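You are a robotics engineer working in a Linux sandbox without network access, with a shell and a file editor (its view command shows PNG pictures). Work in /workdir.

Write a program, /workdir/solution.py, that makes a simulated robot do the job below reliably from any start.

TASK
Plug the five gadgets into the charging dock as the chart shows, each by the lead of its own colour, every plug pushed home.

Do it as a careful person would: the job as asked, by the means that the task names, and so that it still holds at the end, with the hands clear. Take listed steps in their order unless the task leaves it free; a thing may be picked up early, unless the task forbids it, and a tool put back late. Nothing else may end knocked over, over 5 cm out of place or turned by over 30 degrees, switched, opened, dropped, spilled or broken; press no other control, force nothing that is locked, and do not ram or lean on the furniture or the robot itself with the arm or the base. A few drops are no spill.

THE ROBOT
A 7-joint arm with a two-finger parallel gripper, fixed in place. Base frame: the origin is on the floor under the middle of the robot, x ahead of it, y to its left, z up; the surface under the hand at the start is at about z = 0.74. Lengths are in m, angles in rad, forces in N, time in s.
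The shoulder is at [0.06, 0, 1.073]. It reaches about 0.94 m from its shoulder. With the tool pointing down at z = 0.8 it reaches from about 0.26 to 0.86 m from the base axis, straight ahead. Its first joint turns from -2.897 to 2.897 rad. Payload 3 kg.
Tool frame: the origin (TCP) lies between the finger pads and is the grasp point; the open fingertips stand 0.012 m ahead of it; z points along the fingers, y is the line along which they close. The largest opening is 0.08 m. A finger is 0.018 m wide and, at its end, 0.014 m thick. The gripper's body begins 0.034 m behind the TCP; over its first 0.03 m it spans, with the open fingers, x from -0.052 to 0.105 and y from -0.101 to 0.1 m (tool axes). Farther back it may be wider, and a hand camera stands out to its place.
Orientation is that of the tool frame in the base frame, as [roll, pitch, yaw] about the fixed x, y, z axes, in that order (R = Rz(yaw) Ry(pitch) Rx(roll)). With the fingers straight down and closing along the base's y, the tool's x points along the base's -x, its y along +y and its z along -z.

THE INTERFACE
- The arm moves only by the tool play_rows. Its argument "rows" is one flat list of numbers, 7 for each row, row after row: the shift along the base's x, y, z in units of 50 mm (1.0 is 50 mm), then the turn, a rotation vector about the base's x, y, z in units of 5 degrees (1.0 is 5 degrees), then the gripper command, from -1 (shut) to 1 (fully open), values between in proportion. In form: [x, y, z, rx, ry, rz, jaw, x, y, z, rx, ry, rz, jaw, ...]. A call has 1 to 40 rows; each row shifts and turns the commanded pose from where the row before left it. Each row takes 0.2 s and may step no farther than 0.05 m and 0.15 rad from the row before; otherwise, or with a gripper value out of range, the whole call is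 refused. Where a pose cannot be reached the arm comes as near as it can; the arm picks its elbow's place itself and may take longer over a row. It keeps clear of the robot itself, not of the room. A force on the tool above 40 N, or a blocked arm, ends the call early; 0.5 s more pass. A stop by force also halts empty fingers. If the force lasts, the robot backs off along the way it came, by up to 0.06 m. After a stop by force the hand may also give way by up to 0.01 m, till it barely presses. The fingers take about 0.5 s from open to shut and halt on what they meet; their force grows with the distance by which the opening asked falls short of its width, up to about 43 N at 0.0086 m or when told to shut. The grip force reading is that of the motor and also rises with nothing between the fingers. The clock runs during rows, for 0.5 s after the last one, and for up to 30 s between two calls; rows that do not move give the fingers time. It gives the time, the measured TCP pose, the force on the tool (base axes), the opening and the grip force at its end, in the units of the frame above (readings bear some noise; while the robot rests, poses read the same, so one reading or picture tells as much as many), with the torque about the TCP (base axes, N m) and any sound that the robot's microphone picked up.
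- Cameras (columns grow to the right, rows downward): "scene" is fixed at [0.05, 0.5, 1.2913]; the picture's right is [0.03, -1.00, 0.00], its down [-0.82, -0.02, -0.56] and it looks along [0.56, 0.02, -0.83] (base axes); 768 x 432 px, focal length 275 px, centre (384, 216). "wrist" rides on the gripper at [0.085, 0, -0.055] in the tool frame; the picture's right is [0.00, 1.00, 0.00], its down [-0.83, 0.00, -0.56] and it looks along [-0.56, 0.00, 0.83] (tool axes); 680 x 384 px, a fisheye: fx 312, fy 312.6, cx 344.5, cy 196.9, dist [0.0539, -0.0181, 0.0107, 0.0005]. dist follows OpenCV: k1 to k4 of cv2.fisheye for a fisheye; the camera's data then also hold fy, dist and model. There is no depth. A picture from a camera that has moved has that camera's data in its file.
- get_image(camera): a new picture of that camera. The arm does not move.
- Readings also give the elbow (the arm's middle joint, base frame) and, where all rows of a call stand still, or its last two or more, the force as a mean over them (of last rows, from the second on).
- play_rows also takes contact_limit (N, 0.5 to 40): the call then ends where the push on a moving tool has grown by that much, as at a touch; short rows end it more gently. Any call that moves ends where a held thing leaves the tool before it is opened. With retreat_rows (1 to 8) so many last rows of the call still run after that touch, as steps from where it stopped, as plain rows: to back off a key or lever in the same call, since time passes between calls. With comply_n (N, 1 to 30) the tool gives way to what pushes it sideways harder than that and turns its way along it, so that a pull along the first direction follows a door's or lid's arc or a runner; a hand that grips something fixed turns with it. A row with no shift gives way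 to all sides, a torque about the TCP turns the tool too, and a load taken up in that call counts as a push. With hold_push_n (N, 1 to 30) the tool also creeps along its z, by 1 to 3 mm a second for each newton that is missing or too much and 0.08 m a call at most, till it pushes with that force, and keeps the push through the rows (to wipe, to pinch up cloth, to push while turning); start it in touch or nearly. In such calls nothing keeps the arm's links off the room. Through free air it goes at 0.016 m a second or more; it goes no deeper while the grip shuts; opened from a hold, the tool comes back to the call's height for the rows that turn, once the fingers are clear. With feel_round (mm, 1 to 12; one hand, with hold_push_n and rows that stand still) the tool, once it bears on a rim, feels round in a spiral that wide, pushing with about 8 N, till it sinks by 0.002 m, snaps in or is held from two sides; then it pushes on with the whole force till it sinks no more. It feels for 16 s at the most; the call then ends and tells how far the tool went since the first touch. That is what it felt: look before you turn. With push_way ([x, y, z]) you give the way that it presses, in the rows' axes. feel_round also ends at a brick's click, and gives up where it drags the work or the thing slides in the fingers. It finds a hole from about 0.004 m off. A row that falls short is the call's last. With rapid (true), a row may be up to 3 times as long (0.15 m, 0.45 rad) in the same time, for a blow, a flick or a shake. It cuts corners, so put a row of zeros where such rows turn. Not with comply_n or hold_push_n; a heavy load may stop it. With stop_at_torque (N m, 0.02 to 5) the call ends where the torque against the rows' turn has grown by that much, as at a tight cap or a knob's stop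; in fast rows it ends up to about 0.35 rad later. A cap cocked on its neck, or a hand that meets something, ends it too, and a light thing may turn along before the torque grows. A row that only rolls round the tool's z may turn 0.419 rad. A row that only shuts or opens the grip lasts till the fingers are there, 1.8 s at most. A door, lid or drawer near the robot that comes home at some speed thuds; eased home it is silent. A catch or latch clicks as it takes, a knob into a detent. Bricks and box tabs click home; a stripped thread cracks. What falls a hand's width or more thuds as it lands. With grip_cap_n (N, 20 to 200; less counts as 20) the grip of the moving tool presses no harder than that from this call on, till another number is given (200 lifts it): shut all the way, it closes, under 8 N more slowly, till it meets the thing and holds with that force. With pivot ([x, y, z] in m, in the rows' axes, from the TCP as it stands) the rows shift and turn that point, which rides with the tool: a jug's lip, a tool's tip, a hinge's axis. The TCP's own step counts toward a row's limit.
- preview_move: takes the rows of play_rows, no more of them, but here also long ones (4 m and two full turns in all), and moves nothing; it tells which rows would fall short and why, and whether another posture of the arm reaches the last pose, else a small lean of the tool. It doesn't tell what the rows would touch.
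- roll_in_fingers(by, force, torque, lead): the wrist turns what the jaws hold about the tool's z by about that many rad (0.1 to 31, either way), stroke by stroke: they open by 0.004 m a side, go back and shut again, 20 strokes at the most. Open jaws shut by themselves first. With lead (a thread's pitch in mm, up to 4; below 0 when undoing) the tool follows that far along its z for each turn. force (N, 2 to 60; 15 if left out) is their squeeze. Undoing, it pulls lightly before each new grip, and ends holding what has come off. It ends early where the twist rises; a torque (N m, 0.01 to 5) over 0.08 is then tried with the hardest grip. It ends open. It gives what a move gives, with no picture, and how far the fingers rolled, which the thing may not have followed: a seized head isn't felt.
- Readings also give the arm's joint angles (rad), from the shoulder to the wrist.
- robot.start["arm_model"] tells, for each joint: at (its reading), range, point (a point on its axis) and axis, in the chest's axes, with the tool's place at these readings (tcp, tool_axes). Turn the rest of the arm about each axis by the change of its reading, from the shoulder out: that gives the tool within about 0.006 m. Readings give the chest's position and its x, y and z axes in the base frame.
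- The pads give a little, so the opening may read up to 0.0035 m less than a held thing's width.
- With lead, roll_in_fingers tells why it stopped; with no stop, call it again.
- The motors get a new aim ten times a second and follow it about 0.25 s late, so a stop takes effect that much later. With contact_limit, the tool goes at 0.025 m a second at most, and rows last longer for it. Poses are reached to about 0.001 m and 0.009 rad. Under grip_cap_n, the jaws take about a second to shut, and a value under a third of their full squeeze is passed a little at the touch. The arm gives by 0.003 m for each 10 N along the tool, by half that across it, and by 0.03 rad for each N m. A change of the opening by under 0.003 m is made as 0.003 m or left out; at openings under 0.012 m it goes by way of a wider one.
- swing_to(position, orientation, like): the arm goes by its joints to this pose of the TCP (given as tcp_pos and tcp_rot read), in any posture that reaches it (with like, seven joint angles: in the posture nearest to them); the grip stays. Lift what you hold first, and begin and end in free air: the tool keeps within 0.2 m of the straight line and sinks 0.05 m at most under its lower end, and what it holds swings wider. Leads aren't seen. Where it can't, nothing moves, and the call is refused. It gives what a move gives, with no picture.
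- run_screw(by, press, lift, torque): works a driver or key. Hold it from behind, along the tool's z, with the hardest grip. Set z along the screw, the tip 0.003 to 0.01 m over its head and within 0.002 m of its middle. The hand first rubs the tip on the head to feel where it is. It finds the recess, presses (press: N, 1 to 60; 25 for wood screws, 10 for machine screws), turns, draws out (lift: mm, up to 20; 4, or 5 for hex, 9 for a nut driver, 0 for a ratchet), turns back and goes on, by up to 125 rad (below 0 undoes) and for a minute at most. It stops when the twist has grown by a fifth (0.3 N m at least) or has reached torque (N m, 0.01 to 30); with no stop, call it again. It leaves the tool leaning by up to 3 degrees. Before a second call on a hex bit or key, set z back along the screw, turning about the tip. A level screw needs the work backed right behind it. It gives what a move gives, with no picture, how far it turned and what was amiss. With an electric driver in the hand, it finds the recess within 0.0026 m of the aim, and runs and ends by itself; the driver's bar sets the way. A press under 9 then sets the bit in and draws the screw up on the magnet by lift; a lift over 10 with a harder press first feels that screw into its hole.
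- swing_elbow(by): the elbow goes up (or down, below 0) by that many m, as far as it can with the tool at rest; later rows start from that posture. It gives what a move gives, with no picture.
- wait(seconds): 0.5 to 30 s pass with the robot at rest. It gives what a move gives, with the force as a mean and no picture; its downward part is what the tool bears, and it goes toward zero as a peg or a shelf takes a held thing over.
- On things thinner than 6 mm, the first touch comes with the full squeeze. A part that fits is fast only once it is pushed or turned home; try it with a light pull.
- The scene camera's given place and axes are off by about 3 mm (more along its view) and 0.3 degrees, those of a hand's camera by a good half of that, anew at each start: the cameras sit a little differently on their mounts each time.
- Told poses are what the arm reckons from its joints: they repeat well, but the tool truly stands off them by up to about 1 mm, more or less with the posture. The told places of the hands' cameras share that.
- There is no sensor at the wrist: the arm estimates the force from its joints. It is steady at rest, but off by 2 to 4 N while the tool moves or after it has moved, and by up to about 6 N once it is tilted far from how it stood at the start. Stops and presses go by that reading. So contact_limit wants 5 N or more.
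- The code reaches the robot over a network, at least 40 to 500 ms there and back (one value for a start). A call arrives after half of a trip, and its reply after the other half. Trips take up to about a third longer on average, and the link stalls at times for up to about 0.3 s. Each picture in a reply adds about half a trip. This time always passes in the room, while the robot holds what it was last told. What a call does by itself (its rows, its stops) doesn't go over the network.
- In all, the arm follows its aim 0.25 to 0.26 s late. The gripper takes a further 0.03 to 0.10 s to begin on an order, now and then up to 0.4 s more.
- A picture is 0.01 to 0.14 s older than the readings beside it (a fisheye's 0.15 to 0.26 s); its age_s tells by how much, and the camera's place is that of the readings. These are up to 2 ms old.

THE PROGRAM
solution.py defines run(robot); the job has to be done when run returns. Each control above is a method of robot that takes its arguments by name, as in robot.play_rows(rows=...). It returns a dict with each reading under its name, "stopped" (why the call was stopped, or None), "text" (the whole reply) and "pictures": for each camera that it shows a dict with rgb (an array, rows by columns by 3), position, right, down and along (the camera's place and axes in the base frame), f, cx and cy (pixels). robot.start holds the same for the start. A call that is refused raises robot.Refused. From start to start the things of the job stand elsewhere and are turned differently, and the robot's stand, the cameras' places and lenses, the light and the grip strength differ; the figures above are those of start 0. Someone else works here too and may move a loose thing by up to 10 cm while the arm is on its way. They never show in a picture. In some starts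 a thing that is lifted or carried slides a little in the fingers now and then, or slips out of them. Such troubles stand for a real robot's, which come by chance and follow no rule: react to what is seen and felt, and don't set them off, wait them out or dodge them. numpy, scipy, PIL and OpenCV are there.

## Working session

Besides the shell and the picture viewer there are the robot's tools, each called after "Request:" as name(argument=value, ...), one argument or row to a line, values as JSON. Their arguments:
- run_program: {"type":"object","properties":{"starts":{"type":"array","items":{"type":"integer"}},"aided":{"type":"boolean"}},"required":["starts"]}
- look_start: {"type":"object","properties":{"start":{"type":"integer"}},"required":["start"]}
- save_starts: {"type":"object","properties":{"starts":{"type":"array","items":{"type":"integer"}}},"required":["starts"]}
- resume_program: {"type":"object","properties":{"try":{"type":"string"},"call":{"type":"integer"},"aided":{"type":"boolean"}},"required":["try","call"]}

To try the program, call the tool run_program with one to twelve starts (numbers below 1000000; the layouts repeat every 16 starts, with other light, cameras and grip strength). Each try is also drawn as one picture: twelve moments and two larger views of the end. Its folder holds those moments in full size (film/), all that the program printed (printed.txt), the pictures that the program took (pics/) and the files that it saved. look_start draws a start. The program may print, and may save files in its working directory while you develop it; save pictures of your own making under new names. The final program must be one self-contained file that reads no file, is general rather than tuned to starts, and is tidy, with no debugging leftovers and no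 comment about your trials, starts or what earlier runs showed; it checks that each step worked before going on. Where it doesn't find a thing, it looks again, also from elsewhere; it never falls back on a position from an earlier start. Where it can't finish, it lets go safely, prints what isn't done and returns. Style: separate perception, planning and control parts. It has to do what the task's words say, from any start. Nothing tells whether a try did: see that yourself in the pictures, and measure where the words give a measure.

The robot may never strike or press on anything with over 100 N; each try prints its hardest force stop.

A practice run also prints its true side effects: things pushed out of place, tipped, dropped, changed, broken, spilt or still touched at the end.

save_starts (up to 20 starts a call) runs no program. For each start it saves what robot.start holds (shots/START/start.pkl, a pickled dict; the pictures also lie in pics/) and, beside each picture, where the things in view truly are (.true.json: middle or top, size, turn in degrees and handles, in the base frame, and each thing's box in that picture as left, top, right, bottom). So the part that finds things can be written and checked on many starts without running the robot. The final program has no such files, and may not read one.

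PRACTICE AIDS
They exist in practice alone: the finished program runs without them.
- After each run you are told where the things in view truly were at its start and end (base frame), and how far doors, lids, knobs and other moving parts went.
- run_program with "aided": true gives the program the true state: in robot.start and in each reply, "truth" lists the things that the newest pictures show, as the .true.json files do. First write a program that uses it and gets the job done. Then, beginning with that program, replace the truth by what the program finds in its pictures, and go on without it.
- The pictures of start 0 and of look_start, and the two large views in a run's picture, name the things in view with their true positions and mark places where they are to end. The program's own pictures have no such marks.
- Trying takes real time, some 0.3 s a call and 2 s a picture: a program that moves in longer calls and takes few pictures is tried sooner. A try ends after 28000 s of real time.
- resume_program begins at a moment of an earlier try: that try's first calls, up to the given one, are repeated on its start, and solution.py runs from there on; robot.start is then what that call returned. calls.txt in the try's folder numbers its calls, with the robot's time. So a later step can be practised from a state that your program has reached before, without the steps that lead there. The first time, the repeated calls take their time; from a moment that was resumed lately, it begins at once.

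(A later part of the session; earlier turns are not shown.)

View /workdir/dev/a.png

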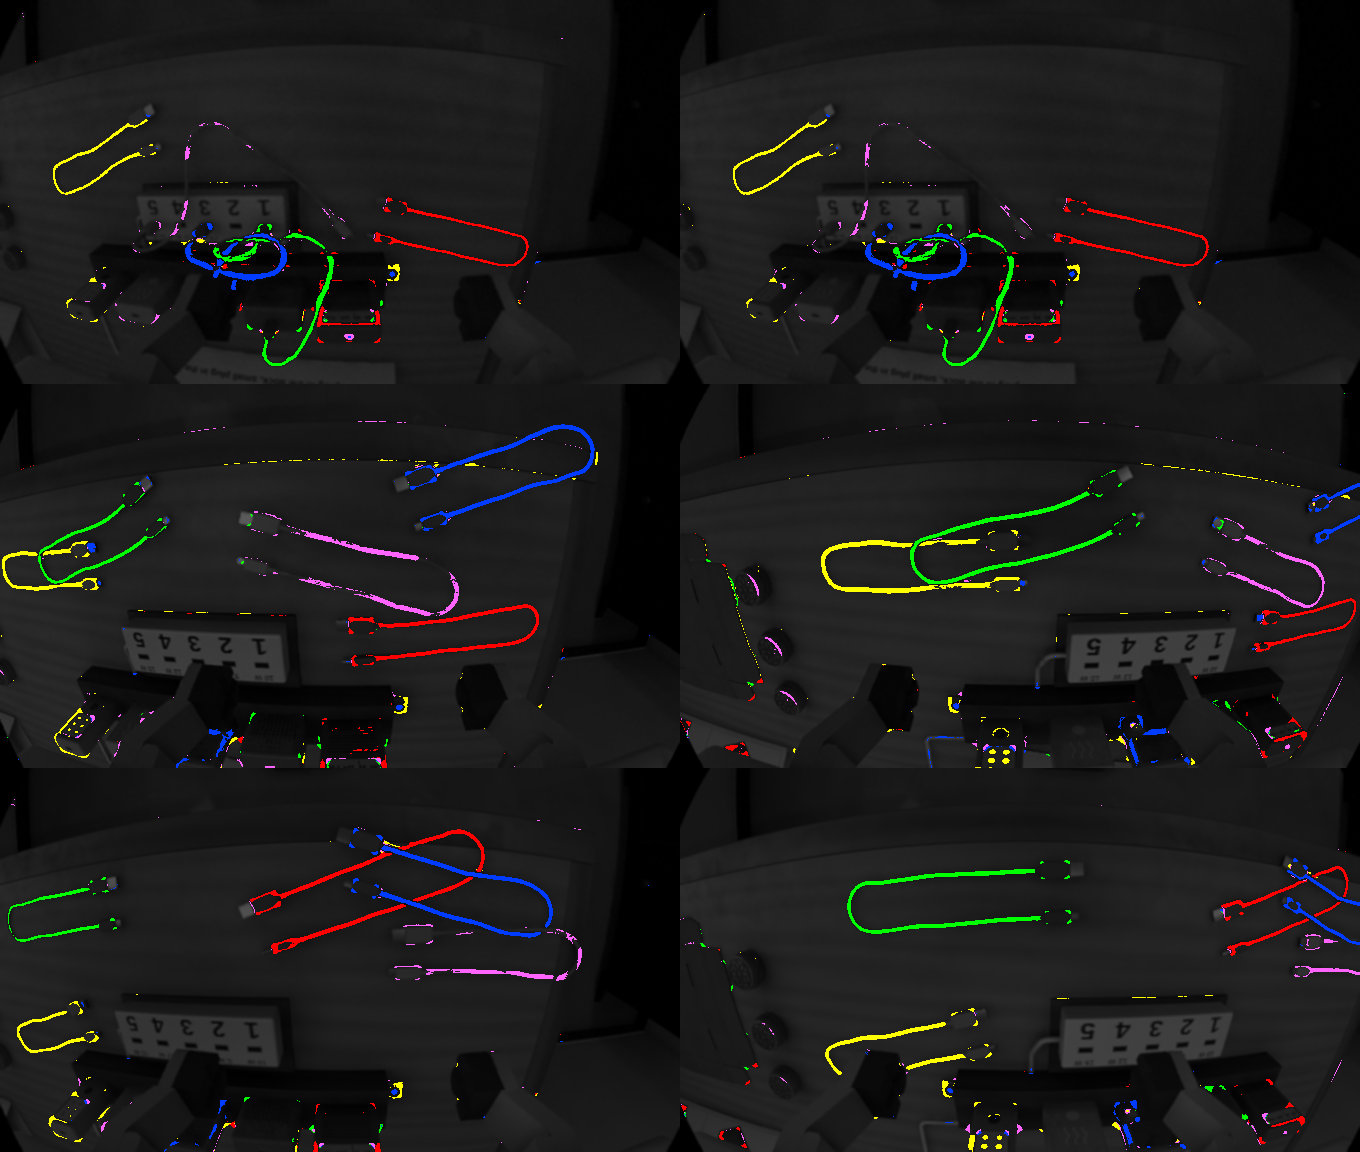

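```bash
cd /workdir; wc -l src/*.py dev/*.py; ls runs | tail -8; cat src/a_head.py src/b_cam.py
```

```text
   233 src/a_head.py
   154 src/b_cam.py
    95 src/c_dock.py
    27 src/d_gadgets.py
    29 src/e_chart.py
   156 src/f_plugs.py
    70 src/g_grip.py
    71 src/m_kin.py
    82 src/n_room.py
   235 src/o_plan.py
    94 src/s_arm.py
   333 src/t_skills.py
    77 src/u_job.py
  1656 dev/_all.py
    40 dev/base.py
    11 dev/build.py
    20 dev/col.py
    58 dev/d1.py
    30 dev/e1.py
    19 dev/e10.py
    13 dev/e11.py
    27 dev/e12.py
    20 dev/e13.py
    33 dev/e14.py
    10 dev/e15.py
     7 dev/e16.py
    31 dev/e2.py
    22 dev/e3.py
    17 dev/e4.py
    27 dev/e5.py
    28 dev/e6.py
    11 dev/e7.py
    21 dev/e8.py
    20 dev/e9.py
    41 dev/geo.py
    47 dev/kin.py
    11 dev/last.py
    36 dev/lib.py
    27 dev/m1.py
    18 dev/m2.py
    44 dev/m3.py
     6 dev/m4.py
    18 dev/m5.py
    35 dev/m6.py
    15 dev/mont.py
    10 dev/t1.py
     8 dev/t10.py
    13 dev/t11.py
    10 dev/t12.py
     9 dev/t13.py
    17 dev/t2.py
    13 dev/t3.py
     5 dev/t4.py
    12 dev/t5.py
     8 dev/t6.py
     7 dev/t7.py
    17 dev/t8.py
    11 dev/t9.py
    19 dev/x1.py
  4234 total
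026_start0
027_start0
028_start0
029_start0
030_start0
031_start0
032_start0
033_start0
"""Plug five gadgets into a charging dock, each by the lead of its own colour, as a chart shows.

A plug lies flat but has to go in upright. So each one is picked up with a leaning hand, stood on its
tip on the table and turned in the fingers till it points almost along them, and then tapped into its
socket and pushed home. The wide plug of a lead goes first, then the small one.

Parts: geometry and models of the things, perception, planning, control, and the job itself.
"""
import functools
import itertools
from dataclasses import dataclass, field, replace

import cv2
import numpy as np
from scipy.optimize import least_squares
from scipy.spatial.transform import Rotation

# ======================================================================================================
# Geometry and models
# ======================================================================================================

UP = np.array([0.0, 0.0, 1.0])
TABLE_Z = 0.74                                  # as told for the robot; measured later on

# The dock, from the middle of its third slot: along the row of slots, toward the back, up.
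SLOT_PITCH = 0.034
DOCK_HEIGHT = 0.0336
DOCK_TOP = (-0.088, 0.088, -0.034, 0.020)
DIGIT_ROW = -0.021

# Room taken by the fixed things, as a low and a high corner in the dock's frame, from the table up.
DOCK_BOX = np.array([[-0.089, -0.035, 0.0], [0.115, 0.021, 0.034]])
DOCK_PLATE = np.array([[-0.097, -0.043, 0.0], [0.115, 0.056, 0.009]])
RACK_BOX = np.array([[-0.205, 0.052, 0.0], [0.205, 0.106, 0.042]])
CHART_FOOT = np.array([[-0.3, 0.12, 0.0], [0.3, 0.5, 0.09]])
CHART_TOP = np.array([[-0.3, 0.21, 0.0], [0.3, 0.5, 0.27]])

# Shares of red, green and blue in a colour, once the dock's top is made grey.
COLOURS = {"red": (0.60, 0.205, 0.195), "green": (0.235, 0.455, 0.31), "blue": (0.18, 0.295, 0.525),
           "pink": (0.417, 0.264, 0.319), "yellow": (0.477, 0.395, 0.128)}
BRIGHTNESS = {"red": 0.39, "green": 0.45, "blue": 0.4, "pink": 0.9, "yellow": 0.8}
BACKGROUNDS = ((0.43, 0.337, 0.233), (0.333, 0.333, 0.334), (0.475, 0.31, 0.215), (0.30, 0.33, 0.37),
               (0.39, 0.32, 0.29))


def prism(back, front, width, thickness, radius):
    """Points that span a bar along x whose long edges are rounded."""
    angles = np.radians([0, 45, 90])
    corner = np.column_stack([width / 2 - radius * (1 - np.cos(angles)), thickness / 2 - radius * (1 - np.sin(angles))])
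    return np.array([[x, sy * y, sz * z] for x in (back, front) for y, z in corner for sy in (-1, 1) for sz in (-1, 1)])


@dataclass(frozen=True)
class Shape:
    """A kind of plug. Its own axes: x toward the tip, y across its width, z through its thickness."""
    length: float
    width: float
    thickness: float
    tip: float
    tip_width: float
    tip_thickness: float
    rounding: float

    @property
    def hole(self):
        return self.tip_width + 0.001, self.tip_thickness + 0.001

    @property
    def diagonal(self):
        return np.hypot(self.width - 2 * self.rounding, self.thickness - 2 * self.rounding) + 2 * self.rounding

    def parts(self):
        end = self.length / 2
        return (prism(-end, end, self.width, self.thickness, self.rounding),
                prism(-end - BOOT, -end, 0.0056, 0.0056, 0.0028),
                prism(end, end + self.tip, self.tip_width, self.tip_thickness, min(self.rounding, self.tip_thickness / 2)))


WIDE = Shape(0.0255, 0.016, 0.0086, 0.012, 0.012, 0.0045, 0.0012)
SMALL_FLAT = Shape(0.0235, 0.012, 0.008, 0.007, 0.0083, 0.0026, 0.0012)
SMALL_ROUND = Shape(0.0235, 0.010, 0.010, 0.010, 0.004, 0.004, 0.005)
CORD = Shape(0.018, 0.0035, 0.0035, 0.0, 0.0035, 0.0035, 0.00175)      # a piece of cord, to be taken like a plug
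LEAD_LENGTH = 0.38
BOOT = 0.0085                                   # the sleeve between a plug's body and its cord
HOLD_BEHIND = 0.009                             # how far behind its middle a plug is held


def unit(v):
    v = np.asarray(v, float)
    return v / np.linalg.norm(v)


def level(v):
    """The horizontal direction of v."""
    return unit([v[0], v[1], 0.0])


def turn(rotvec):
    return Rotation.from_rotvec(rotvec).as_matrix()


def turn_between(r_from, r_to):
    return Rotation.from_matrix(r_to @ r_from.T).as_rotvec()


def tool_axes(heading, lean=0.0):
    """Tool axes with x toward heading and the fingers down, swung toward heading by lean (degrees)."""
    h, t = level(heading), np.radians(lean)
    x, z = h * np.cos(t) + UP * np.sin(t), h * np.sin(t) - UP * np.cos(t)
    return np.column_stack([x, np.cross(z, x), z])


def tool_lean(axes):
    return np.degrees(np.arctan2(axes[2, 0], -axes[2, 2]))


@dataclass
class Site:
    """The dock's frame: origin in its third slot, 'along' from slot 1 to 5, 'back' toward the gadgets."""
    origin: np.ndarray
    yaw: float

    @property
    def along(self):
        return np.array([np.cos(self.yaw), np.sin(self.yaw), 0.0])

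    @property
    def back(self):
        return np.cross(UP, self.along)

    @property
    def table(self):
        return self.origin[2] - DOCK_HEIGHT

    def at(self, along, back, height):
        """A point by its place in this frame and its height over the table."""
        return self.origin + along * self.along + back * self.back + (height - DOCK_HEIGHT) * UP

    def local(self, points):
        return (np.asarray(points) - self.at(0, 0, 0)) @ np.column_stack([self.along, self.back, UP])

    def heading(self, degrees):
        """A horizontal direction: 0 is to the front, 90 along the slots, -90 the other way."""
        a = np.radians(degrees)
        return np.sin(a) * self.along - np.cos(a) * self.back

    def slot(self, number):
        return self.at((number - 3) * SLOT_PITCH, 0, DOCK_HEIGHT)


@dataclass
class Socket:
    """The middle of a hole's mouth, and the plug that it takes."""
    place: np.ndarray
    shape: Shape


@dataclass
class Plug:
    """The middle of a plug's body and its axes: x toward the tip, y across its width or, on edge, its thickness."""
    shape: Shape
    centre: np.ndarray
    axes: np.ndarray
    on_edge: bool = False
    misfit: float = 0.0

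    @property
    def axis(self):
        return self.axes[:, 0]

    @property
    def across(self):
        return self.shape.thickness if self.on_edge else self.shape.width

    @property
    def height(self):
        return self.shape.width if self.on_edge else self.shape.thickness

    @property
    def tip(self):
        return self.centre + (self.shape.length / 2 + self.shape.tip) * self.axis

    @property
    def hold(self):
        """The point of its axis by which it is held."""
        return self.centre - HOLD_BEHIND * self.axis

    @property
    def bottom(self):
        return self.parts()[2][:, 2].min()

    def parts(self):
        """The corners of the body, the boot and the metal tip."""
        return [(part[:, [0, 2, 1]] if self.on_edge else part) @ self.axes.T + self.centre for part in self.shape.parts]

    def carried(self, position, axes):
        """From the tool's frame to the room, with the tool at this pose."""
        return replace(self, centre=position + axes @ self.centre, axes=axes @ self.axes)

    def seen_from(self, position, axes):
        """From the room to the frame of the tool at this pose."""
        return replace(self, centre=(self.centre - position) @ axes, axes=axes.T @ self.axes)


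@dataclass
class Bench:
    """What is known of the fixed things: the dock, the gadgets' sockets, and the plugs that are home."""
    site: Site
    sockets: dict = field(default_factory=dict)
    seated: list = field(default_factory=list)

    def _around(self, place, along, back, low, high):
        d, n, h = self.site.local(place)
        return np.array([[d - along, n - back, low], [d + along, n + back, h + high]])

    def gadget_boxes(self):
        """Boxes are a low and a high corner in the dock's frame."""
        return [self._around(s.place, 0.036, 0.017, 0.0, 0.0) for s in self.sockets.values()]

    def seated_boxes(self):
        return [self._around(s.place, s.shape.width / 2, s.shape.thickness / 2, self.site.local(s.place)[2], s.shape.length + BOOT)
                for s in self.seated]

    def boxes(self):
        return [DOCK_BOX, DOCK_PLATE, RACK_BOX, CHART_FOOT, CHART_TOP] + self.gadget_boxes() + self.seated_boxes()

    def coloured_things(self):
        """The corners of the things that bear the leads' colours but are no loose plugs."""
        return [np.array([self.site.at(*corner) for corner in itertools.product(*(box + [[-0.003], [0.003]]).T)])
                for box in self.gadget_boxes() + self.seated_boxes()]


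# ======================================================================================================
# Perception
# ======================================================================================================

@dataclass
class Lens:
    """What is learnt about the wrist camera: its offset and turn on its mount, and what white looks like."""
    mount: np.ndarray = field(default_factory=lambda: np.zeros(6))
    white: np.ndarray = field(default_factory=lambda: np.full(3, 200.0))


def disc(size):
    return cv2.getStructuringElement(cv2.MORPH_ELLIPSE, (size, size))


def shares_of(image):
    lifted = image + np.float32(0.012)
    return lifted / lifted.sum(2, keepdims=True)


def local_mean(image, weight):
    """For each pixel, the weighted mean colour of its nearer surroundings."""
    stack = np.dstack([image * weight[..., None], weight]).astype(np.float32)
    blurred = cv2.GaussianBlur(stack, (0, 0), 1.5) + 0.02 * cv2.GaussianBlur(stack, (0, 0), 4)
    return blurred[..., :3] / (blurred[..., 3:] + 1e-9)


class View:
    """A picture with its camera."""

    def __init__(self, picture, lens=None):
        self.rgb = np.ascontiguousarray(picture["rgb"])
        u, _, vt = np.linalg.svd(np.array([picture["right"], picture["down"], picture["along"]], float))
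        self.told_place, self.told_axes = np.array(picture["position"], float), u @ vt
        self.focal = np.array([picture["f"], picture.get("fy", picture["f"])], float)
        self.middle = np.array([picture["cx"], picture["cy"]], float)
        self.dist = np.array(picture["dist"], float) if picture.get("model") == "fisheye" else None
        self.use(lens or Lens())

    def use(self, lens):
        self.lens, self.maps = lens, {}
        self.place = self.told_place + lens.mount[:3] @ self.told_axes
        self.axes = turn(lens.mount[3:]) @ self.told_axes

    def _bend(self, angle):
        a2, k = angle * angle, self.dist
        return 1 + a2 * (k[0] + a2 * (k[1] + a2 * (k[2] + a2 * k[3])))

    def project(self, points):
        q = (np.asarray(points, float) - self.place) @ self.axes.T
        if self.dist is None:
            return q[..., :2] / np.maximum(q[..., 2:], 1e-6) * self.focal + self.middle
        r = np.hypot(q[..., 0], q[..., 1])
        angle = np.arctan2(r, q[..., 2])
        return q[..., :2] * (angle * self._bend(angle) / np.maximum(r, 1e-12))[..., None] * self.focal + self.middle

    def ray(self, pixels):
        m = (np.asarray(pixels, float) - self.middle) / self.focal
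        r = np.hypot(m[..., 0], m[..., 1])
        angle = np.arctan(r)
        if self.dist is not None:
            for _ in range(12):
                angle = r / self._bend(angle)
        q = np.concatenate([m * (np.sin(angle) / np.maximum(r, 1e-12))[..., None], np.cos(angle)[..., None]], -1)
        return q @ self.axes

    def on_plane(self, pixels, point, normal=UP):
        ray = self.ray(pixels)
        return self.place + ray * (((point - self.place) @ normal) / (ray @ normal))[..., None]

    def shows(self, points, margin=4):
        p = self.project(points)
        h, w = self.rgb.shape[:2]
        return (p[..., 0] > margin) & (p[..., 0] < w - 1 - margin) & (p[..., 1] > margin) & (p[..., 1] < h - 1 - margin)

    def sample(self, image, points):
        """The image at a two-dimensional array of points in the room; zero outside the picture."""
        p = self.project(points).astype(np.float32)
        return cv2.remap(image, p[..., 0], p[..., 1], cv2.INTER_LINEAR)

    def _balanced(self):
        if "balanced" not in self.maps:
            smooth = cv2.GaussianBlur(self.rgb.astype(np.float32), (0, 0), 0.7)
            self.maps["balanced"] = smooth / self.lens.white.astype(np.float32)
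        return self.maps["balanced"]

    @property
    def light(self):
        """Brightness; the dock's top is about 1."""
        if "light" not in self.maps:
            self.maps["light"] = self._balanced().mean(2)
        return self.maps["light"]

    def colour(self, name):
        """How much each pixel is of this colour rather than of any other or of the room, 0 to 1."""
        if name not in self.maps:
            shares = shares_of(self._balanced())
            own, result = np.array(COLOURS[name]), np.ones(self.rgb.shape[:2], np.float32)
            for other in [c for n, c in COLOURS.items() if n != name] + list(BACKGROUNDS):
                step = (own - other) / ((own - other) @ (own - other))
                result = np.minimum(result, shares @ step.astype(np.float32) - np.float32(step @ other))
            lit = np.clip(self.light / BRIGHTNESS[name] / 0.12 - 1, 0, 1)
            self.maps[name] = np.clip((result - 0.5) * 1.7 + 0.5, 0, 1) * lit
        return self.maps[name]

    def cover(self, name):
        """The share of each pixel that things of this colour cover: edges are unmixed from what lies either side."""
        if ("cover", name) not in self.maps:
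            image, rough = self.rgb.astype(np.float32), self.colour(name)
            body = (rough > 0.5).astype(np.uint8)
            core, near = cv2.erode(body, disc(3)), cv2.dilate(body, disc(5))
            inner = local_mean(image, cv2.erode(body, disc(5)) + 0.02 * core + 0.0005 * body)
            outer = local_mean(image, 1.0 - near)
            ii, oo, io, pi, po = ((a * b).sum(2) for a, b in ((inner, inner), (outer, outer), (inner, outer), (image, inner), (image, outer)))
            own, other = np.maximum(pi * oo - po * io, 0), np.maximum(po * ii - pi * io, 0)
            share = own / (own + other + 1e-3)
            self.maps["cover", name] = np.where(cv2.erode(body, disc(5)), 1, share * near).astype(np.float32)
        return self.maps["cover", name]

    def thin(self, name):
        """Where a line of this colour runs that is too thin to show its colour in full."""
        if ("thin", name) not in self.maps:
            own, around = (shares_of(image) for image in (self._balanced(), cv2.medianBlur(self.rgb, 13) / self.lens.white))
            ways = [np.array(colour) - around for colour in COLOURS.values()]
            sizes = np.array([np.linalg.norm(way, axis=2) + 1e-6 for way in ways])
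            gone = np.array([((own - around) * way).sum(2) for way in ways]) / sizes
            for k, colour in enumerate(COLOURS):
                plain = (gone[k] > 0.3 * sizes[k]) & (sizes[k] > 0.08) & (self.light > 0.25 * BRIGHTNESS[colour])
                self.maps["thin", colour] = plain & (gone[k] > 0.9 * np.linalg.norm(own - around, axis=2))
        return self.maps["thin", name]

    def covered_by(self, things):
        """The pixels of these convex things, each given by its corners."""
        mask = np.zeros(self.rgb.shape[:2], np.uint8)
        for corners in things:
            points = np.vstack([corners, (corners[:, None] + corners[None]).reshape(-1, 3) / 2])
            cv2.fillConvexPoly(mask, cv2.convexHull(np.round(self.project(points)).astype(np.int32)), 1)
        return mask > 0


def sheet(centre, right, up, half_width, half_height, step):
    """A grid of points on a plane, laid out like a picture of it."""
    nx, ny = int(round(half_width / step)), int(round(half_height / step))
    x, y = np.meshgrid(np.arange(-nx, nx + 1) * step, np.arange(ny, -ny - 1, -1) * step)
    return centre + x[..., None] * right + y[..., None] * up


def meeting_point(views, pixels):
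    """Where the rays through these pixels meet, and by how much the worst of them misses."""
    across = [np.eye(3) - np.outer(r, r) for r in (v.ray(p) for v, p in zip(views, pixels))]
    point = np.linalg.lstsq(sum(across), sum(a @ v.place for a, v in zip(across, views)), rcond=None)[0]
    return point, max(np.linalg.norm(a @ (point - v.place)) for a, v in zip(across, views))
```

```bash
cd /workdir; cat src/s_arm.py src/u_job.py dev/d1.py dev/build.py
```

```text
# ======================================================================================================
# Control
# ======================================================================================================

class Setback(Exception):
    """A step did not work; the job looks again and starts that plug anew."""


class Arm:
    """Moves the tool to poses. Rows count from the commanded pose, so that is kept beside the measured one."""

    def __init__(self, robot):
        self.robot, self.kinematics = robot, Kinematics(robot.start)
        self.lens, self.jaw, self.reading_error = Lens(), 1.0, np.zeros(3)
        self._read(robot.start)
        self.aim = self.pose
        camera = View(robot.start["pictures"]["wrist"])
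        self.camera = ((camera.told_place - self.position) @ self.axes, camera.told_axes @ self.axes)

    def _read(self, reply):
        self.position = np.array(reply["tcp_pos"], float) - self.reading_error
        self.axes = Rotation.from_euler("xyz", reply["tcp_rot"]).as_matrix()
        self.force = np.array(reply["wrist_force"], float)
        self.opening = float(reply["gripper_width"])
        self.squeeze = float(reply["grasp_force"])
        self.joints = np.array(reply["joint angles"], float)
        self.text = reply.get("text") or ""
        self.stopped = reply.get("stopped")

    @property
    def pose(self):
        return self.position, self.axes

    @property
    def held_width(self):
        """The width of what is held, allowing for the give of the pads."""
        return self.opening + 0.00105

    def follow(self, poses, **options):
        """Goes through these poses, a row for each. False if that was cut short."""
        for first in range(0, len(poses), 40):
            rows = []
            for position, axes in poses[first:first + 40]:
                rows += [*(position - self.aim[0]) / 0.05, *np.degrees(turn_between(self.aim[1], axes)) / 5, self.jaw]
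                self.aim = (position, axes)
            self._read(self.robot.play_rows(rows=[float(v) for v in rows], **options))
            if self.stopped or "out of reach" in self.text:
                self.aim = self.pose
                return False
        return True

    def move(self, *poses, step=0.03, **options):
        """Goes to these poses one after the other, on straight ways."""
        path = [self.aim]
        for pose in poses:
            if np.linalg.norm(pose[0] - path[-1][0]) + np.linalg.norm(turn_between(path[-1][1], pose[1])) > 1e-6:
                path += self.kinematics.line(path[-1], pose, step)
        return self.follow(path[1:], **options)

    def shift(self, by, **options):
        return self.move((self.aim[0] + by, self.aim[1]), **options)

    def rest(self, rows=2, **options):
        return self.follow([self.aim] * rows, **options)

    def set_jaws(self, opening):
        self.jaw = float(np.clip(opening / 0.04 - 1, -1, 1))

    def jaws(self, opening):
        self.set_jaws(opening)
        self.rest(3)

    def straighten(self):
        """Brings a posture that has wandered back to the plain one. The hand has to be in free air."""
        plain = self.kinematics.solve(*self.aim)
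        if plain is None or np.abs(plain - self.joints).max() < 0.3:
            return
        orientation = Rotation.from_matrix(self.aim[1]).as_euler("xyz")
        try:
            self._read(self.robot.swing_to(position=self.aim[0].tolist(), orientation=orientation.tolist(), like=plain.tolist()))
        except self.robot.Refused:
            return
        self.aim = self.pose

    def look(self):
        """Takes a picture at rest. The camera's told pose is steadier than the tool's, so it corrects that."""
        self.rest(1)
        view = View(self.robot.get_image(camera="wrist")["pictures"]["wrist"], self.lens)
        self.axes = view.told_axes.T @ self.camera[1]
        position = view.told_place - self.axes @ self.camera[0]
        self.reading_error, self.position = self.reading_error + self.position - position, position
        return view


# ======================================================================================================
# The job
# ======================================================================================================

# Places of the wrist camera (along, back, height in the dock's frame) with the hand's heading and lean.
SURVEY_VIEWS = ((0, -0.11, 0.29, 0, 0), (-0.15, -0.03, 0.27, -65, 0), (-0.03, -0.03, 0.24, 0, 0), (0.17, 0, 0.29, 85, 0),
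                (0, -0.07, 0.26, 0, -28))
TABLE_VIEWS = ((0.15, -0.135, 0.33, 0, 15), (-0.15, -0.135, 0.33, 0, 15))


class Job:
    def __init__(self, robot):
        self.robot, self.arm = robot, Arm(robot)
        self.bench = self.chart = None

    def look_from(self, site, along, back, height, heading, lean):
        arm = self.arm
        goal = viewpoint(site.at(along, back, height), site.heading(heading), lean)
        arm.move(raised(arm.aim, max(0.0, min(goal[0][2], site.table + 0.24) - arm.aim[0][2])))
        arm.set_jaws(0.08)
        arm.move(goal)
        return arm.look()

    def survey(self):
        arm = self.arm
        site = max((find_dock(View(p), (0.45, 0.25), 0.45) for p in self.robot.start["pictures"].values()), key=lambda f: f[1])[0]
        arm.move(raised(arm.aim, max(0.0, 1.02 - arm.position[2])))
        position, axes = viewpoint(site.at(0, -0.12, 0.32), site.heading(0), 0)
        arm.move((np.array([position[0], position[1], arm.aim[0][2]]), axes))
        arm.straighten()
        views = [self.look_from(site, *SURVEY_VIEWS[0])]
        site = find_dock(views[0], site.origin, 0.1)[0]
        views += [self.look_from(site, *place) for place in SURVEY_VIEWS[1:]]
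        site, arm.lens, _ = calibrate(views, site)
        self.bench = Bench(site, {colour: find_socket(views, site, colour) for colour in COLOURS})
        self.chart = read_chart(views[-1], self.bench)

    def look_over_table(self):
        site = self.bench.site
        places = sorted(TABLE_VIEWS, key=lambda place: np.linalg.norm(site.at(*place[:3]) - self.arm.position))
        views = [self.look_from(site, *places[0])]
        self.arm.straighten()
        return views + [self.look_from(site, *places[1])]

    def slot(self, colour):
        return Socket(self.bench.site.slot(self.chart[colour]), WIDE)

    def is_home(self, socket):
        return any(np.linalg.norm(socket.place - seated.place) < 0.005 for seated in self.bench.seated)

    def next_plug(self, views):
        """The small plug of a lead that is half done, else the wide plug of a lead that lies on top."""
        sockets = self.bench.sockets
        open_leads = sorted((c for c in COLOURS if not self.is_home(sockets[c])), key=lambda c: sockets[c].place[2])
        for colour in open_leads:
            if self.is_home(self.slot(colour)):
                plug = find_plugs(views, self.bench, colour, [sockets[colour].shape]).get(sockets[colour].shape)
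                return colour, plug
        options = []
        for colour in open_leads:
            plug = find_plugs(views, self.bench, colour, [WIDE, sockets[colour].shape]).get(WIDE)
            if plug:
                options.append((crossings_over(views, self.bench, colour, plug), len(options), colour, plug))
                if options[-1][0] == 0:
                    break
        return min(options)[2:]

    def do_next_plug(self):
        views = self.look_over_table()
        colour, plug = self.next_plug(views)
        note("next", colour, plug)
        wide = plug.shape == WIDE
        socket = self.slot(colour) if wide else self.bench.sockets[colour]
        Handling(self.arm, self.bench, views, colour, socket, None if wide else self.slot(colour).place).plug_in(plug)
        self.bench.seated.append(socket)


import pickle,base64
np.set_printoptions(precision=1,suppress=True,linewidth=200)
DEV={'calls':0,'job':None,'truth':None,'log':open('log.txt','w')}
def _f(a):
    j=DEV['job']
    if isinstance(a,Plug):
        k=('W' if a.shape==WIDE else 'r' if a.shape==SMALL_ROUND else 's')+('E' if a.on_edge else '')
        if np.linalg.norm(a.centre)<0.1: return '%s a=%.1f yaw=%.1f hold%s tip%s m%.2f'%(k,hold_angle(a),np.degrees(a.axis[1]),a.hold*1000,a.tip*1000,a.misfit)
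        s=j.bench.site; return '%s %s hd%.0f p%.0f m%.2f'%(k,s.local(a.centre)*1000,np.degrees(np.arctan2(a.axis@s.along,-a.axis@s.back)),np.degrees(a.axis[2]),a.misfit)
    if isinstance(a,np.ndarray): return str(a*1000 if np.abs(a).max()<0.2 else a)
    if isinstance(a,(float,np.floating)): return '%.1fmm'%(a*1000) if abs(a)<0.05 else '%.2f'%a
    return str(a)
def note(*a):
    DEV['log'].write('[%d t%.0f] '%(DEV['calls'],DEV.get('t',0))+' '.join(_f(x) for x in a)+'\n'); DEV['log'].flush()
class Spy:
    def __init__(s,r): s.r=r; s.start=r.start; s.Refused=r.Refused
    def __getattr__(s,n):
        def f(**k):
            o=getattr(s.r,n)(**k); DEV['calls']+=1; DEV['t']=o.get('time',DEV.get('t',0))
            if n=='get_image' and o.get('truth') and DEV.get('h') and DEV['h'].grip is not None:
                h=DEV['h']; nm=('wide ' if h.grip.shape==WIDE else 'small ')+h.colour+' plug'
                for t in o['truth']:
                    if t['name']==nm: note('   truth hold~',(np.array(t['centre'])-h.arm.position)@h.arm.axes,'tilt',t['tilt'],'lean',tool_lean(h.arm.axes),'foot',t['foot_top_z'])
            if o.get('stopped') and not (k.get('contact_limit',99)<8): note('STOP',o['stopped'][:100],o['wrist_force'])
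            if 'out of reach' in (o.get('text') or ''): note('SHORT',[l for l in o['text'].split('\n') if 'reach' in l],o['joint angles'])
            return o
        return f
_hi=Handling.__init__
def _h(s,*a): _hi(s,*a); DEV['h']=s
Handling.__init__=_h
_g=Handling.give_up
def _gu(s):
    r=s.arm.robot; r.get_image(camera='wrist'); r.get_image(camera='scene'); _g(s)
Handling.give_up=_gu
def save(job):
    pickle.dump(dict(calls=DEV['calls'],origin=job.bench.site.origin,yaw=job.bench.site.yaw,mount=job.arm.lens.mount,white=job.arm.lens.white,chart=job.chart,camera=job.arm.camera,
      sockets={c:(s.place,s.shape==SMALL_ROUND) for c,s in job.bench.sockets.items()},seated=[(s.place,s.shape==WIDE,s.shape==SMALL_ROUND) for s in job.bench.seated],model=job.arm.kinematics.__dict__),open('state%d.pkl'%DEV['calls'],'wb'))
def load(robot):
    st=pickle.loads(base64.b64decode(STATE)); DEV['calls']=st['calls']
    Kinematics.__init__=lambda s,start: s.__dict__.update(st['model'])
    robot.start=robot.wait(seconds=0.5); robot.start['pictures']=robot.get_image(camera='wrist')['pictures']; job=DEV['job']=Job(robot)
    job.arm.camera=st.get('camera',job.arm.camera)
    job.arm.lens=Lens(st['mount'],st['white']); job.chart=st['chart']; job.arm.set_jaws(job.arm.opening)
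    job.bench=Bench(Site(st['origin'],st['yaw']),{c:Socket(p,SMALL_ROUND if r else SMALL_FLAT) for c,(p,r) in st['sockets'].items()},
        [Socket(p,WIDE if w else SMALL_ROUND if r else SMALL_FLAT) for p,w,r in st['seated']])
    return job
def run(robot):
    robot=Spy(robot)
    if STATE: job=load(robot)
    else: job=DEV['job']=Job(robot); job.survey()
    pickle.dump((job.bench.site.origin,job.bench.site.yaw,job.arm.lens.mount,job.arm.lens.white),open('cal.pkl','wb'))
    fails=0
    while len(job.bench.seated)<NPLUGS and fails<3:
        save(job)
        try: job.do_next_plug()
        except Setback as e: print('SETBACK',e); fails+=('first' not in str(e))+0.2
    save(job); job.look_over_table()
    print('seated',len(job.bench.seated))
"""build.py            -> clean solution;  build.py N [state.pkl] -> with dev harness"""
import glob,sys,base64,re
src=''.join(open(f).read() for f in sorted(glob.glob('/workdir/src/[a-y]_*.py')))
if len(sys.argv)>1:
    extra=open('/workdir/dev/d1.py').read()+'NPLUGS=%s\n'%sys.argv[1]
    extra+='STATE=%r\n'%(base64.b64encode(open(glob.glob(sys.argv[2])[0],'rb').read()) if len(sys.argv)>2 else None)
    src=src.rstrip()+'\n\n\n'+extra
else:
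    src=re.sub(r'(?m)^ *note\(.*\n','',src).rstrip()+'\n'
compile(src,'solution.py','exec')
open('/workdir/solution.py','w').write(src)
```

```bash
cd /workdir; cat src/t_skills.py
```

```text
class Handling:
    """Takes one plug from the table into its socket."""

    def __init__(self, arm, bench, views, colour, socket, anchor):
        self.arm, self.kinematics, self.bench, self.views = arm, arm.kinematics, bench, views
        self.room, self.table = Room(bench, clutter(views, bench)), bench.site.table
        self.colour, self.socket, self.anchor = colour, socket, anchor
        self.grip = None                                    # the held plug, in the tool's frame
        self.doubt = np.array([0.0005, 0.0004, 0.02])       # how well that is known: across, along, angle

    def plug_in(self, plug):
        try:
            self.take(plug)
            self.stand_up()
            self.insert()
        except Setback as setback:
            note("SETBACK", setback)
            self.give_up()
            raise

    def give_up(self):
        """Lays down whatever is held, and leaves the hand open and raised."""
        arm = self.arm
        arm.aim = arm.pose
        if self.grip is not None and arm.opening > 0.002:
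            arm.shift(0.015 * UP, step=0.005, grip_cap_n=200)
            pose = plan_put_down(self.room, self.kinematics, self.grip, arm.pose, self.anchor)
            route = pose and plan_route(self.room, self.kinematics, arm.aim, raised(pose, 0.012), self.grip.across, 0.04, self.grip)
            if route and arm.move(*route, contact_limit=12):
                arm.move(pose, step=0.004, contact_limit=6)
        arm.jaws(max(0.024, arm.opening + 0.006))
        arm.shift(0.06 * UP, step=0.01)

    # -- moving and feeling ---------------------------------------------------------------------------

    def carry(self, goal, lowest):
        """Brings the held plug to a pose, and gives up if its cord holds it back."""
        arm = self.arm
        route = plan_route(self.room, self.kinematics, arm.aim, goal, self.grip.across, lowest, self.grip)
        if route is None:
            raise Setback("there is no free way for the plug")
        if not arm.move(*route, contact_limit=12):
            raise Setback("the plug was held up on its way")
        if arm.opening < 0.003:
            raise Setback("the plug slipped out of the fingers")

    def touch_down(self, depth):
        """Lowers the tool till it touches."""
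        if self.arm.shift(-depth * UP, step=0.004, contact_limit=5):
            raise Setback("nothing was touched")

    def fits_the_opening(self):
        return self.grip.shape.thickness - 0.0015 < self.arm.held_width < self.grip.shape.diagonal + 0.0015

    def check_grip(self):
        if not self.fits_the_opening():
            raise Setback("the plug is not between the fingers")

    def sits_square(self):
        """Tells from the opening whether the pads bear on two faces of the plug, and takes note which."""
        ways = [replace(self.grip, on_edge=way) for way in ways_to_lie(self.grip.shape)]
        self.grip = min(ways, key=lambda way: abs(way.across - self.arm.held_width))
        return self.grip.shape == SMALL_ROUND or abs(self.grip.across - self.arm.held_width) < 0.0005

    def see_shoulder(self, view):
        shoulder = Shoulder(view, self.arm.pose, self.colour, self.grip)
        if shoulder.ray is None:
            raise Setback("the plug is not seen in the fingers")
        return shoulder

    # -- taking ---------------------------------------------------------------------------------------

    def take(self, plug):
        """Ends with the plug held flat on the table by the leaning hand."""
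        arm = self.arm
        grasp, plug = self.get_over(plug)
        self.come_down(grasp)
        if not grasp.final:
            self.shut_on(plug)
            if arm.opening < 0.003:
                raise Setback("the fingers missed the plug")
            plug = self.lay_down_and_lean()
        self.shut_at_the_right_place(plug)

    def come_down(self, grasp):
        arm = self.arm
        arm.set_jaws(grasp.opening)
        arm.move(raised(grasp.pose, 0.025), step=0.008)
        if not arm.move(grasp.pose, step=0.005, contact_limit=7) and arm.position[2] > grasp.pose[0][2] + 0.003:
            raise Setback("the fingers did not get down to the table")

    def go_over(self, pose, opening):
        self.arm.set_jaws(opening)
        route = plan_route(self.room, self.kinematics, self.arm.aim, raised(pose, 0.05), opening, 0.16)
        if route is None or not self.arm.move(*route):
            raise Setback("the hand did not get over the plug")

    def get_over(self, plug):
        """Brings the hand over the plug and looks at it from there: the way to take it, and the plug."""
        arm = self.arm
        for _ in range(4):
            grasp = plan_grasp(self.room, self.kinematics, plug)
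            if grasp is None:
                self.draw_out(plug)
                raise Setback("the plug had to be drawn out into the open first")
            over = raised(grasp.pose, 0.05)
            if np.linalg.norm(turn_between(arm.axes, over[1])) < 0.45 and np.linalg.norm(arm.position - over[0]) < 0.025:
                return grasp, plug
            self.go_over(grasp.pose, 0.05)
            plug = refit_lying([arm.look()], self.bench, self.colour, plug)
            note("over", plug, grasp.final, tool_lean(arm.axes), grasp.opening)
            if plug.misfit > WORST_MISFIT:
                raise Setback("the plug is no longer where it was")
        raise Setback("the plug does not lie still")

    def draw_out(self, plug):
        """Gets a plug out of a corner: by its cord, or else with the fingertips."""
        arm, cord = self.arm, follow_cord(self.views, self.bench, self.colour, plug)
        if tow := plan_tow(self.room, self.kinematics, plug, cord, self.anchor):
            grasp, goal = tow
            note("tow", self.bench.site.local(grasp.pose[0]), self.bench.site.local(goal[0]), len(cord))
            self.go_over(grasp.pose, grasp.opening)
            self.come_down(grasp)
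            arm.jaws(0)
            note("cord", arm.opening)
            route = plan_route(self.room, self.kinematics, arm.aim, goal, 0.004, 0.035)
            if route and arm.opening > 0.001:
                arm.move(*route, contact_limit=8)
        elif rake := plan_rake(self.room, self.kinematics, plug):
            self.go_over(rake[0], 0)
            arm.move(rake[0], step=0.005, contact_limit=5)
            note("rake", arm.position - rake[0][0])
            arm.shift(rake[1][0] - rake[0][0], step=0.005, contact_limit=15)
        else:
            raise Setback("the hand has no room round the plug")

    def shut_on(self, plug):
        """Shuts the fingers; they bring the plug into line, but it may stay rolled onto a corner."""
        arm = self.arm
        arm.jaws(0)
        middle = plug.centre - ((plug.centre - arm.position) @ arm.axes[:, 1]) * arm.axes[:, 1]
        underside = max(self.table, plug.centre[2] - plug.height / 2 - 0.003)
        heading = arm.axes[:, 0] * np.sign(level(arm.axes[:, 0]) @ plug.axis)
        self.grip = lying(plug.shape, middle, heading, underside, plug.on_edge).seen_from(*arm.pose)
        square = self.sits_square()
        height = self.grip.height if square else 0.9 * plug.shape.diagonal
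        self.grip.centre += (underside + height / 2 - self.grip.carried(*arm.pose).centre[2]) * arm.axes[2]
        note("shut", self.grip, arm.opening, arm.squeeze)

    def lay_down_and_lean(self):
        """Lays the plug where there is room, and leans the hand round it while the loosened fingers keep it there."""
        arm = self.arm
        self.room.overlook(self.grip.carried(*arm.pose).centre, 0.03)
        plug = plan_lay_down(self.room, self.kinematics, self.grip, arm.pose, self.anchor)
        if plug is None:
            raise Setback("there is no room to lay the plug down")
        down, in_line = holding_pose(self.grip, plug), self.fits_the_opening()
        self.carry(raised(down, 0.012), 0.04)
        arm.move(down, step=0.004, contact_limit=6)
        if not in_line or plug.axis @ arm.axes[:, 0] < 0:
            self.grip = None
            raise Setback("the plug had to be moved into the open first")
        arm.jaws(plug.shape.diagonal + 2 * CAGE)
        self.grip = None
        leans = np.linspace(tool_lean(arm.axes), TAKE_LEAN, 12)
        if not arm.move(*[fingers_at(plug.hold, plug.axis, lean, self.table + 0.002) for lean in leans], step=0.003):
            raise Setback("the hand could not lean round the plug")
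        arm.shift(-0.001 * UP)
        return plug

    def shut_at_the_right_place(self, plug):
        """Shuts and looks; if the plug is held too far along, loosens the fingers and shifts them."""
        arm = self.arm
        for _ in range(3):
            self.shut_on(plug)
            view = arm.look()
            shoulder = self.see_shoulder(view)
            off = shoulder.miss(self.grip)
            note("along", off)
            if abs(off) < 0.002:
                break
            arm.jaws(plug.shape.diagonal + 2 * CAGE)
            arm.shift(-off * level(plug.axis), step=0.003)
            plug = replace(plug, centre=plug.centre - off * level(plug.axis))
        else:
            raise Setback("the plug keeps shifting between the fingers")
        self.check_grip()
        self.grip = centred(view, arm.pose, self.colour, slid(self.grip, along=-off))
        note("grip", self.grip)

    # -- turning it in the fingers --------------------------------------------------------------------

    def stand_up(self):
        """Turns the plug in the fingers till the hand can put it upright into its socket."""
        square = self.grip.shape == SMALL_ROUND
        for _ in range(5):
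            wanted = best_hold_angle(self.room, self.kinematics, self.grip, self.socket, square)
            if wanted is None:
                raise Setback("the hand has no room at the socket")
            if wanted == hold_angle(self.grip):
                return
            self.pivot(wanted)
            square = self.sits_square()
        raise Setback("the plug would not turn in the fingers")

    def pivot(self, wanted):
        """Presses the plug's tip on the table and, with a light grip, moves the hand on over it."""
        arm, angle = self.arm, hold_angle(self.grip)
        tilt = np.clip((angle - wanted) / 2, -PROP_ANGLE, PROP_ANGLE)
        pose = plan_pivot(self.room, self.kinematics, self.grip, arm.pose, self.anchor, tilt)
        if pose is None:
            raise Setback("there is no room to turn the plug")
        self.carry(raised(pose, 0.012), 0.045)
        free, heading = arm.force[2], level(arm.axes[:, 0])
        self.touch_down(0.024)
        propped = self.grip.carried(*arm.pose)
        note("touch", propped.bottom - self.table)
        arm.rest(3, grip_cap_n=20)
        lever, tilts = np.linalg.norm(self.grip.tip - self.grip.hold), np.radians(np.linspace(tilt, tilt + wanted - angle, 4))
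        steps = lever * (np.outer(-np.diff(np.sin(tilts)), heading) + np.outer(np.diff(np.cos(tilts)), UP))
        for step in steps + 0.0007 * np.sign(tilt) * heading:
            for _ in range(4):
                if (missing := PROP_FORCE - (arm.force[2] - free)) > 2:
                    arm.shift(-missing / 3000 * UP, step=0.002)
            arm.shift(step, step=0.002)
            note("stroked", arm.force - free * UP)
        stood = arm.pose
        arm.shift(0.016 * UP, step=0.008, grip_cap_n=200)
        self.check_grip()
        self.sits_square()
        self.grip = slid(self.grip, angle=np.radians(wanted - angle))
        self.measure_grip(propped, stood)

    def measure_grip(self, propped, stood):
        """Finds out how the plug sits now: by a second touch, with the hand leaning, and by a look."""
        arm, heading = self.arm, level(self.arm.axes[:, 0])
        arm.move(raised(upright_pose(self.grip, propped.tip, heading, FEEL_ANGLE), 0.016))
        self.touch_down(0.028)
        touched = arm.pose
        arm.shift(0.008 * UP)
        view = arm.look()
        shoulder = self.see_shoulder(view)

        def errors(grip):
            first, second = grip.carried(*stood), grip.carried(*touched)
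            return (shoulder.miss(grip) / 0.00015, (first.bottom - second.bottom) / 0.0004, (second.bottom - self.table) / 0.0008,
                    (first.tip - propped.tip) @ heading / 0.003)

        self.grip = centred(view, arm.pose, self.colour, fit_grip(self.grip, (0.0015, 0.002, 0.2), errors))
        self.doubt = np.array([0.0007, 0.0005, 0.04])
        note("pivoted", self.grip, arm.opening, np.array(errors(self.grip)) + 1e-9)

    # -- putting it in --------------------------------------------------------------------------------

    def insert(self):
        arm, site, socket = self.arm, self.bench.site, self.socket
        heading = plan_insertion(self.room, self.kinematics, self.grip, socket)
        self.carry(upright_pose(self.grip, socket.place + 0.04 * UP, heading), 0.08)
        view = arm.look()
        shoulder, found = self.see_shoulder(view), find_hole(view, socket.place, site, socket.shape.hole, 0.003)
        note("hover", shoulder.miss(self.grip), found and found[1], arm.joints)
        if abs(shoulder.miss(self.grip)) > 0.0008:
            self.doubt = np.array([0.0015, 0.005, 0.06])
        self.grip = fit_grip(self.grip, self.doubt, lambda grip: shoulder.miss(grip) / 0.00015)
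        touched, free = self.touch_beside(heading)
        self.grip, hole = locate_hole(self.grip, self.doubt, shoulder, touched, socket.place, found and (view, found[0]))
        note("grip", self.grip, "hole", site.local(hole) - site.local(socket.place))
        self.tap_in(hole, heading, free)
        self.let_go()

    def touch_beside(self, heading):
        """Touches the top next to the hole, on its other side if something lies there. Gives the pose, and the force when free."""
        arm, site, place, touches = self.arm, self.bench.site, self.socket.place, []
        beside = 0.008 * site.back if self.socket.shape == WIDE else -0.0115 * np.sign(site.local(place)[0] + 0.01) * site.along
        for side in (1, -1, 0.9):
            arm.move(upright_pose(self.grip, place + side * beside + 0.007 * UP, heading), step=0.01)
            free = arm.force[2]
            self.touch_down(0.013)
            touches.append((-self.depth_in(place), arm.pose, free))
            note("touch", touches[-1][0], arm.force[2] - free)
            if touches[-1][0] < 0.0012:
                break
            arm.shift(0.004 * UP)
        return min(touches, key=lambda touch: touch[0])[1:]

    def depth_in(self, hole):
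        return hole[2] - self.grip.carried(*self.arm.pose).bottom

    def tap_in(self, hole, heading, free):
        """Taps round the hole's likeliest place till the tip goes in."""
        arm, plane = self.arm, np.array([np.cross(UP, heading), heading])
        window = (0.0005, 0.0007) if self.socket.shape == WIDE else (0.0008, 0.0009)
        search, stray = TapSearch(window, (0.0004, 0.0004 + self.doubt[0])), np.zeros(2)

        def lower(offset, height):
            """Comes down at this offset from the hole; gives the offset that the tip has in fact."""
            pose = upright_pose(self.grip, hole + (offset - stray) @ plane, heading)
            up = (arm.aim[0] + (pose[0][2] + 0.004 - arm.aim[0][2]) * UP, arm.aim[1])
            arm.move(up, raised(pose, 0.004), step=0.006)
            arm.move(raised(pose, height), step=0.002)
            return plane @ (self.grip.carried(*arm.pose).tip - hole)

        stray = lower(np.zeros(2), 0.001)
        for _ in range(16):
            aim = search.next()
            offset = lower(aim, -0.003)
            note("tap", aim, offset, self.depth_in(hole), arm.force[2] - free)
            if self.depth_in(hole) > 0.0004 and self.push_home(hole, free):
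                return
            search.missed(offset)
            stray = stray + 0.6 * (offset - aim)
        raise Setback("the plug did not find the hole")

    def push_home(self, hole, free):
        """Pushes straight down till the plug snaps in and stops, or the force is as high as it may need to be."""
        arm, snapped, column = self.arm, False, self.arm.position
        for _ in range(25):
            depth, push = self.depth_in(hole), arm.force[2] - free
            note("push", depth, push, snapped, arm.position - column, arm.force)
            if push > 29 or (snapped and push > 15):
                break
            arm.shift(0.5 * (column - arm.position) * (1, 1, 0) - np.clip((33 - push) / 4000, 0.0015, 0.004) * UP, step=0.002)
            snapped = snapped or "snap" in arm.text
        return snapped or depth > self.grip.shape.tip - 0.001

    def let_go(self):
        arm = self.arm
        arm.shift((arm.position - arm.aim[0]) * (0, 0, 1))
        arm.jaws(self.grip.across + 2 * CAGE + 0.001)
        self.grip = None
        arm.shift(0.06 * UP, step=0.01)
```

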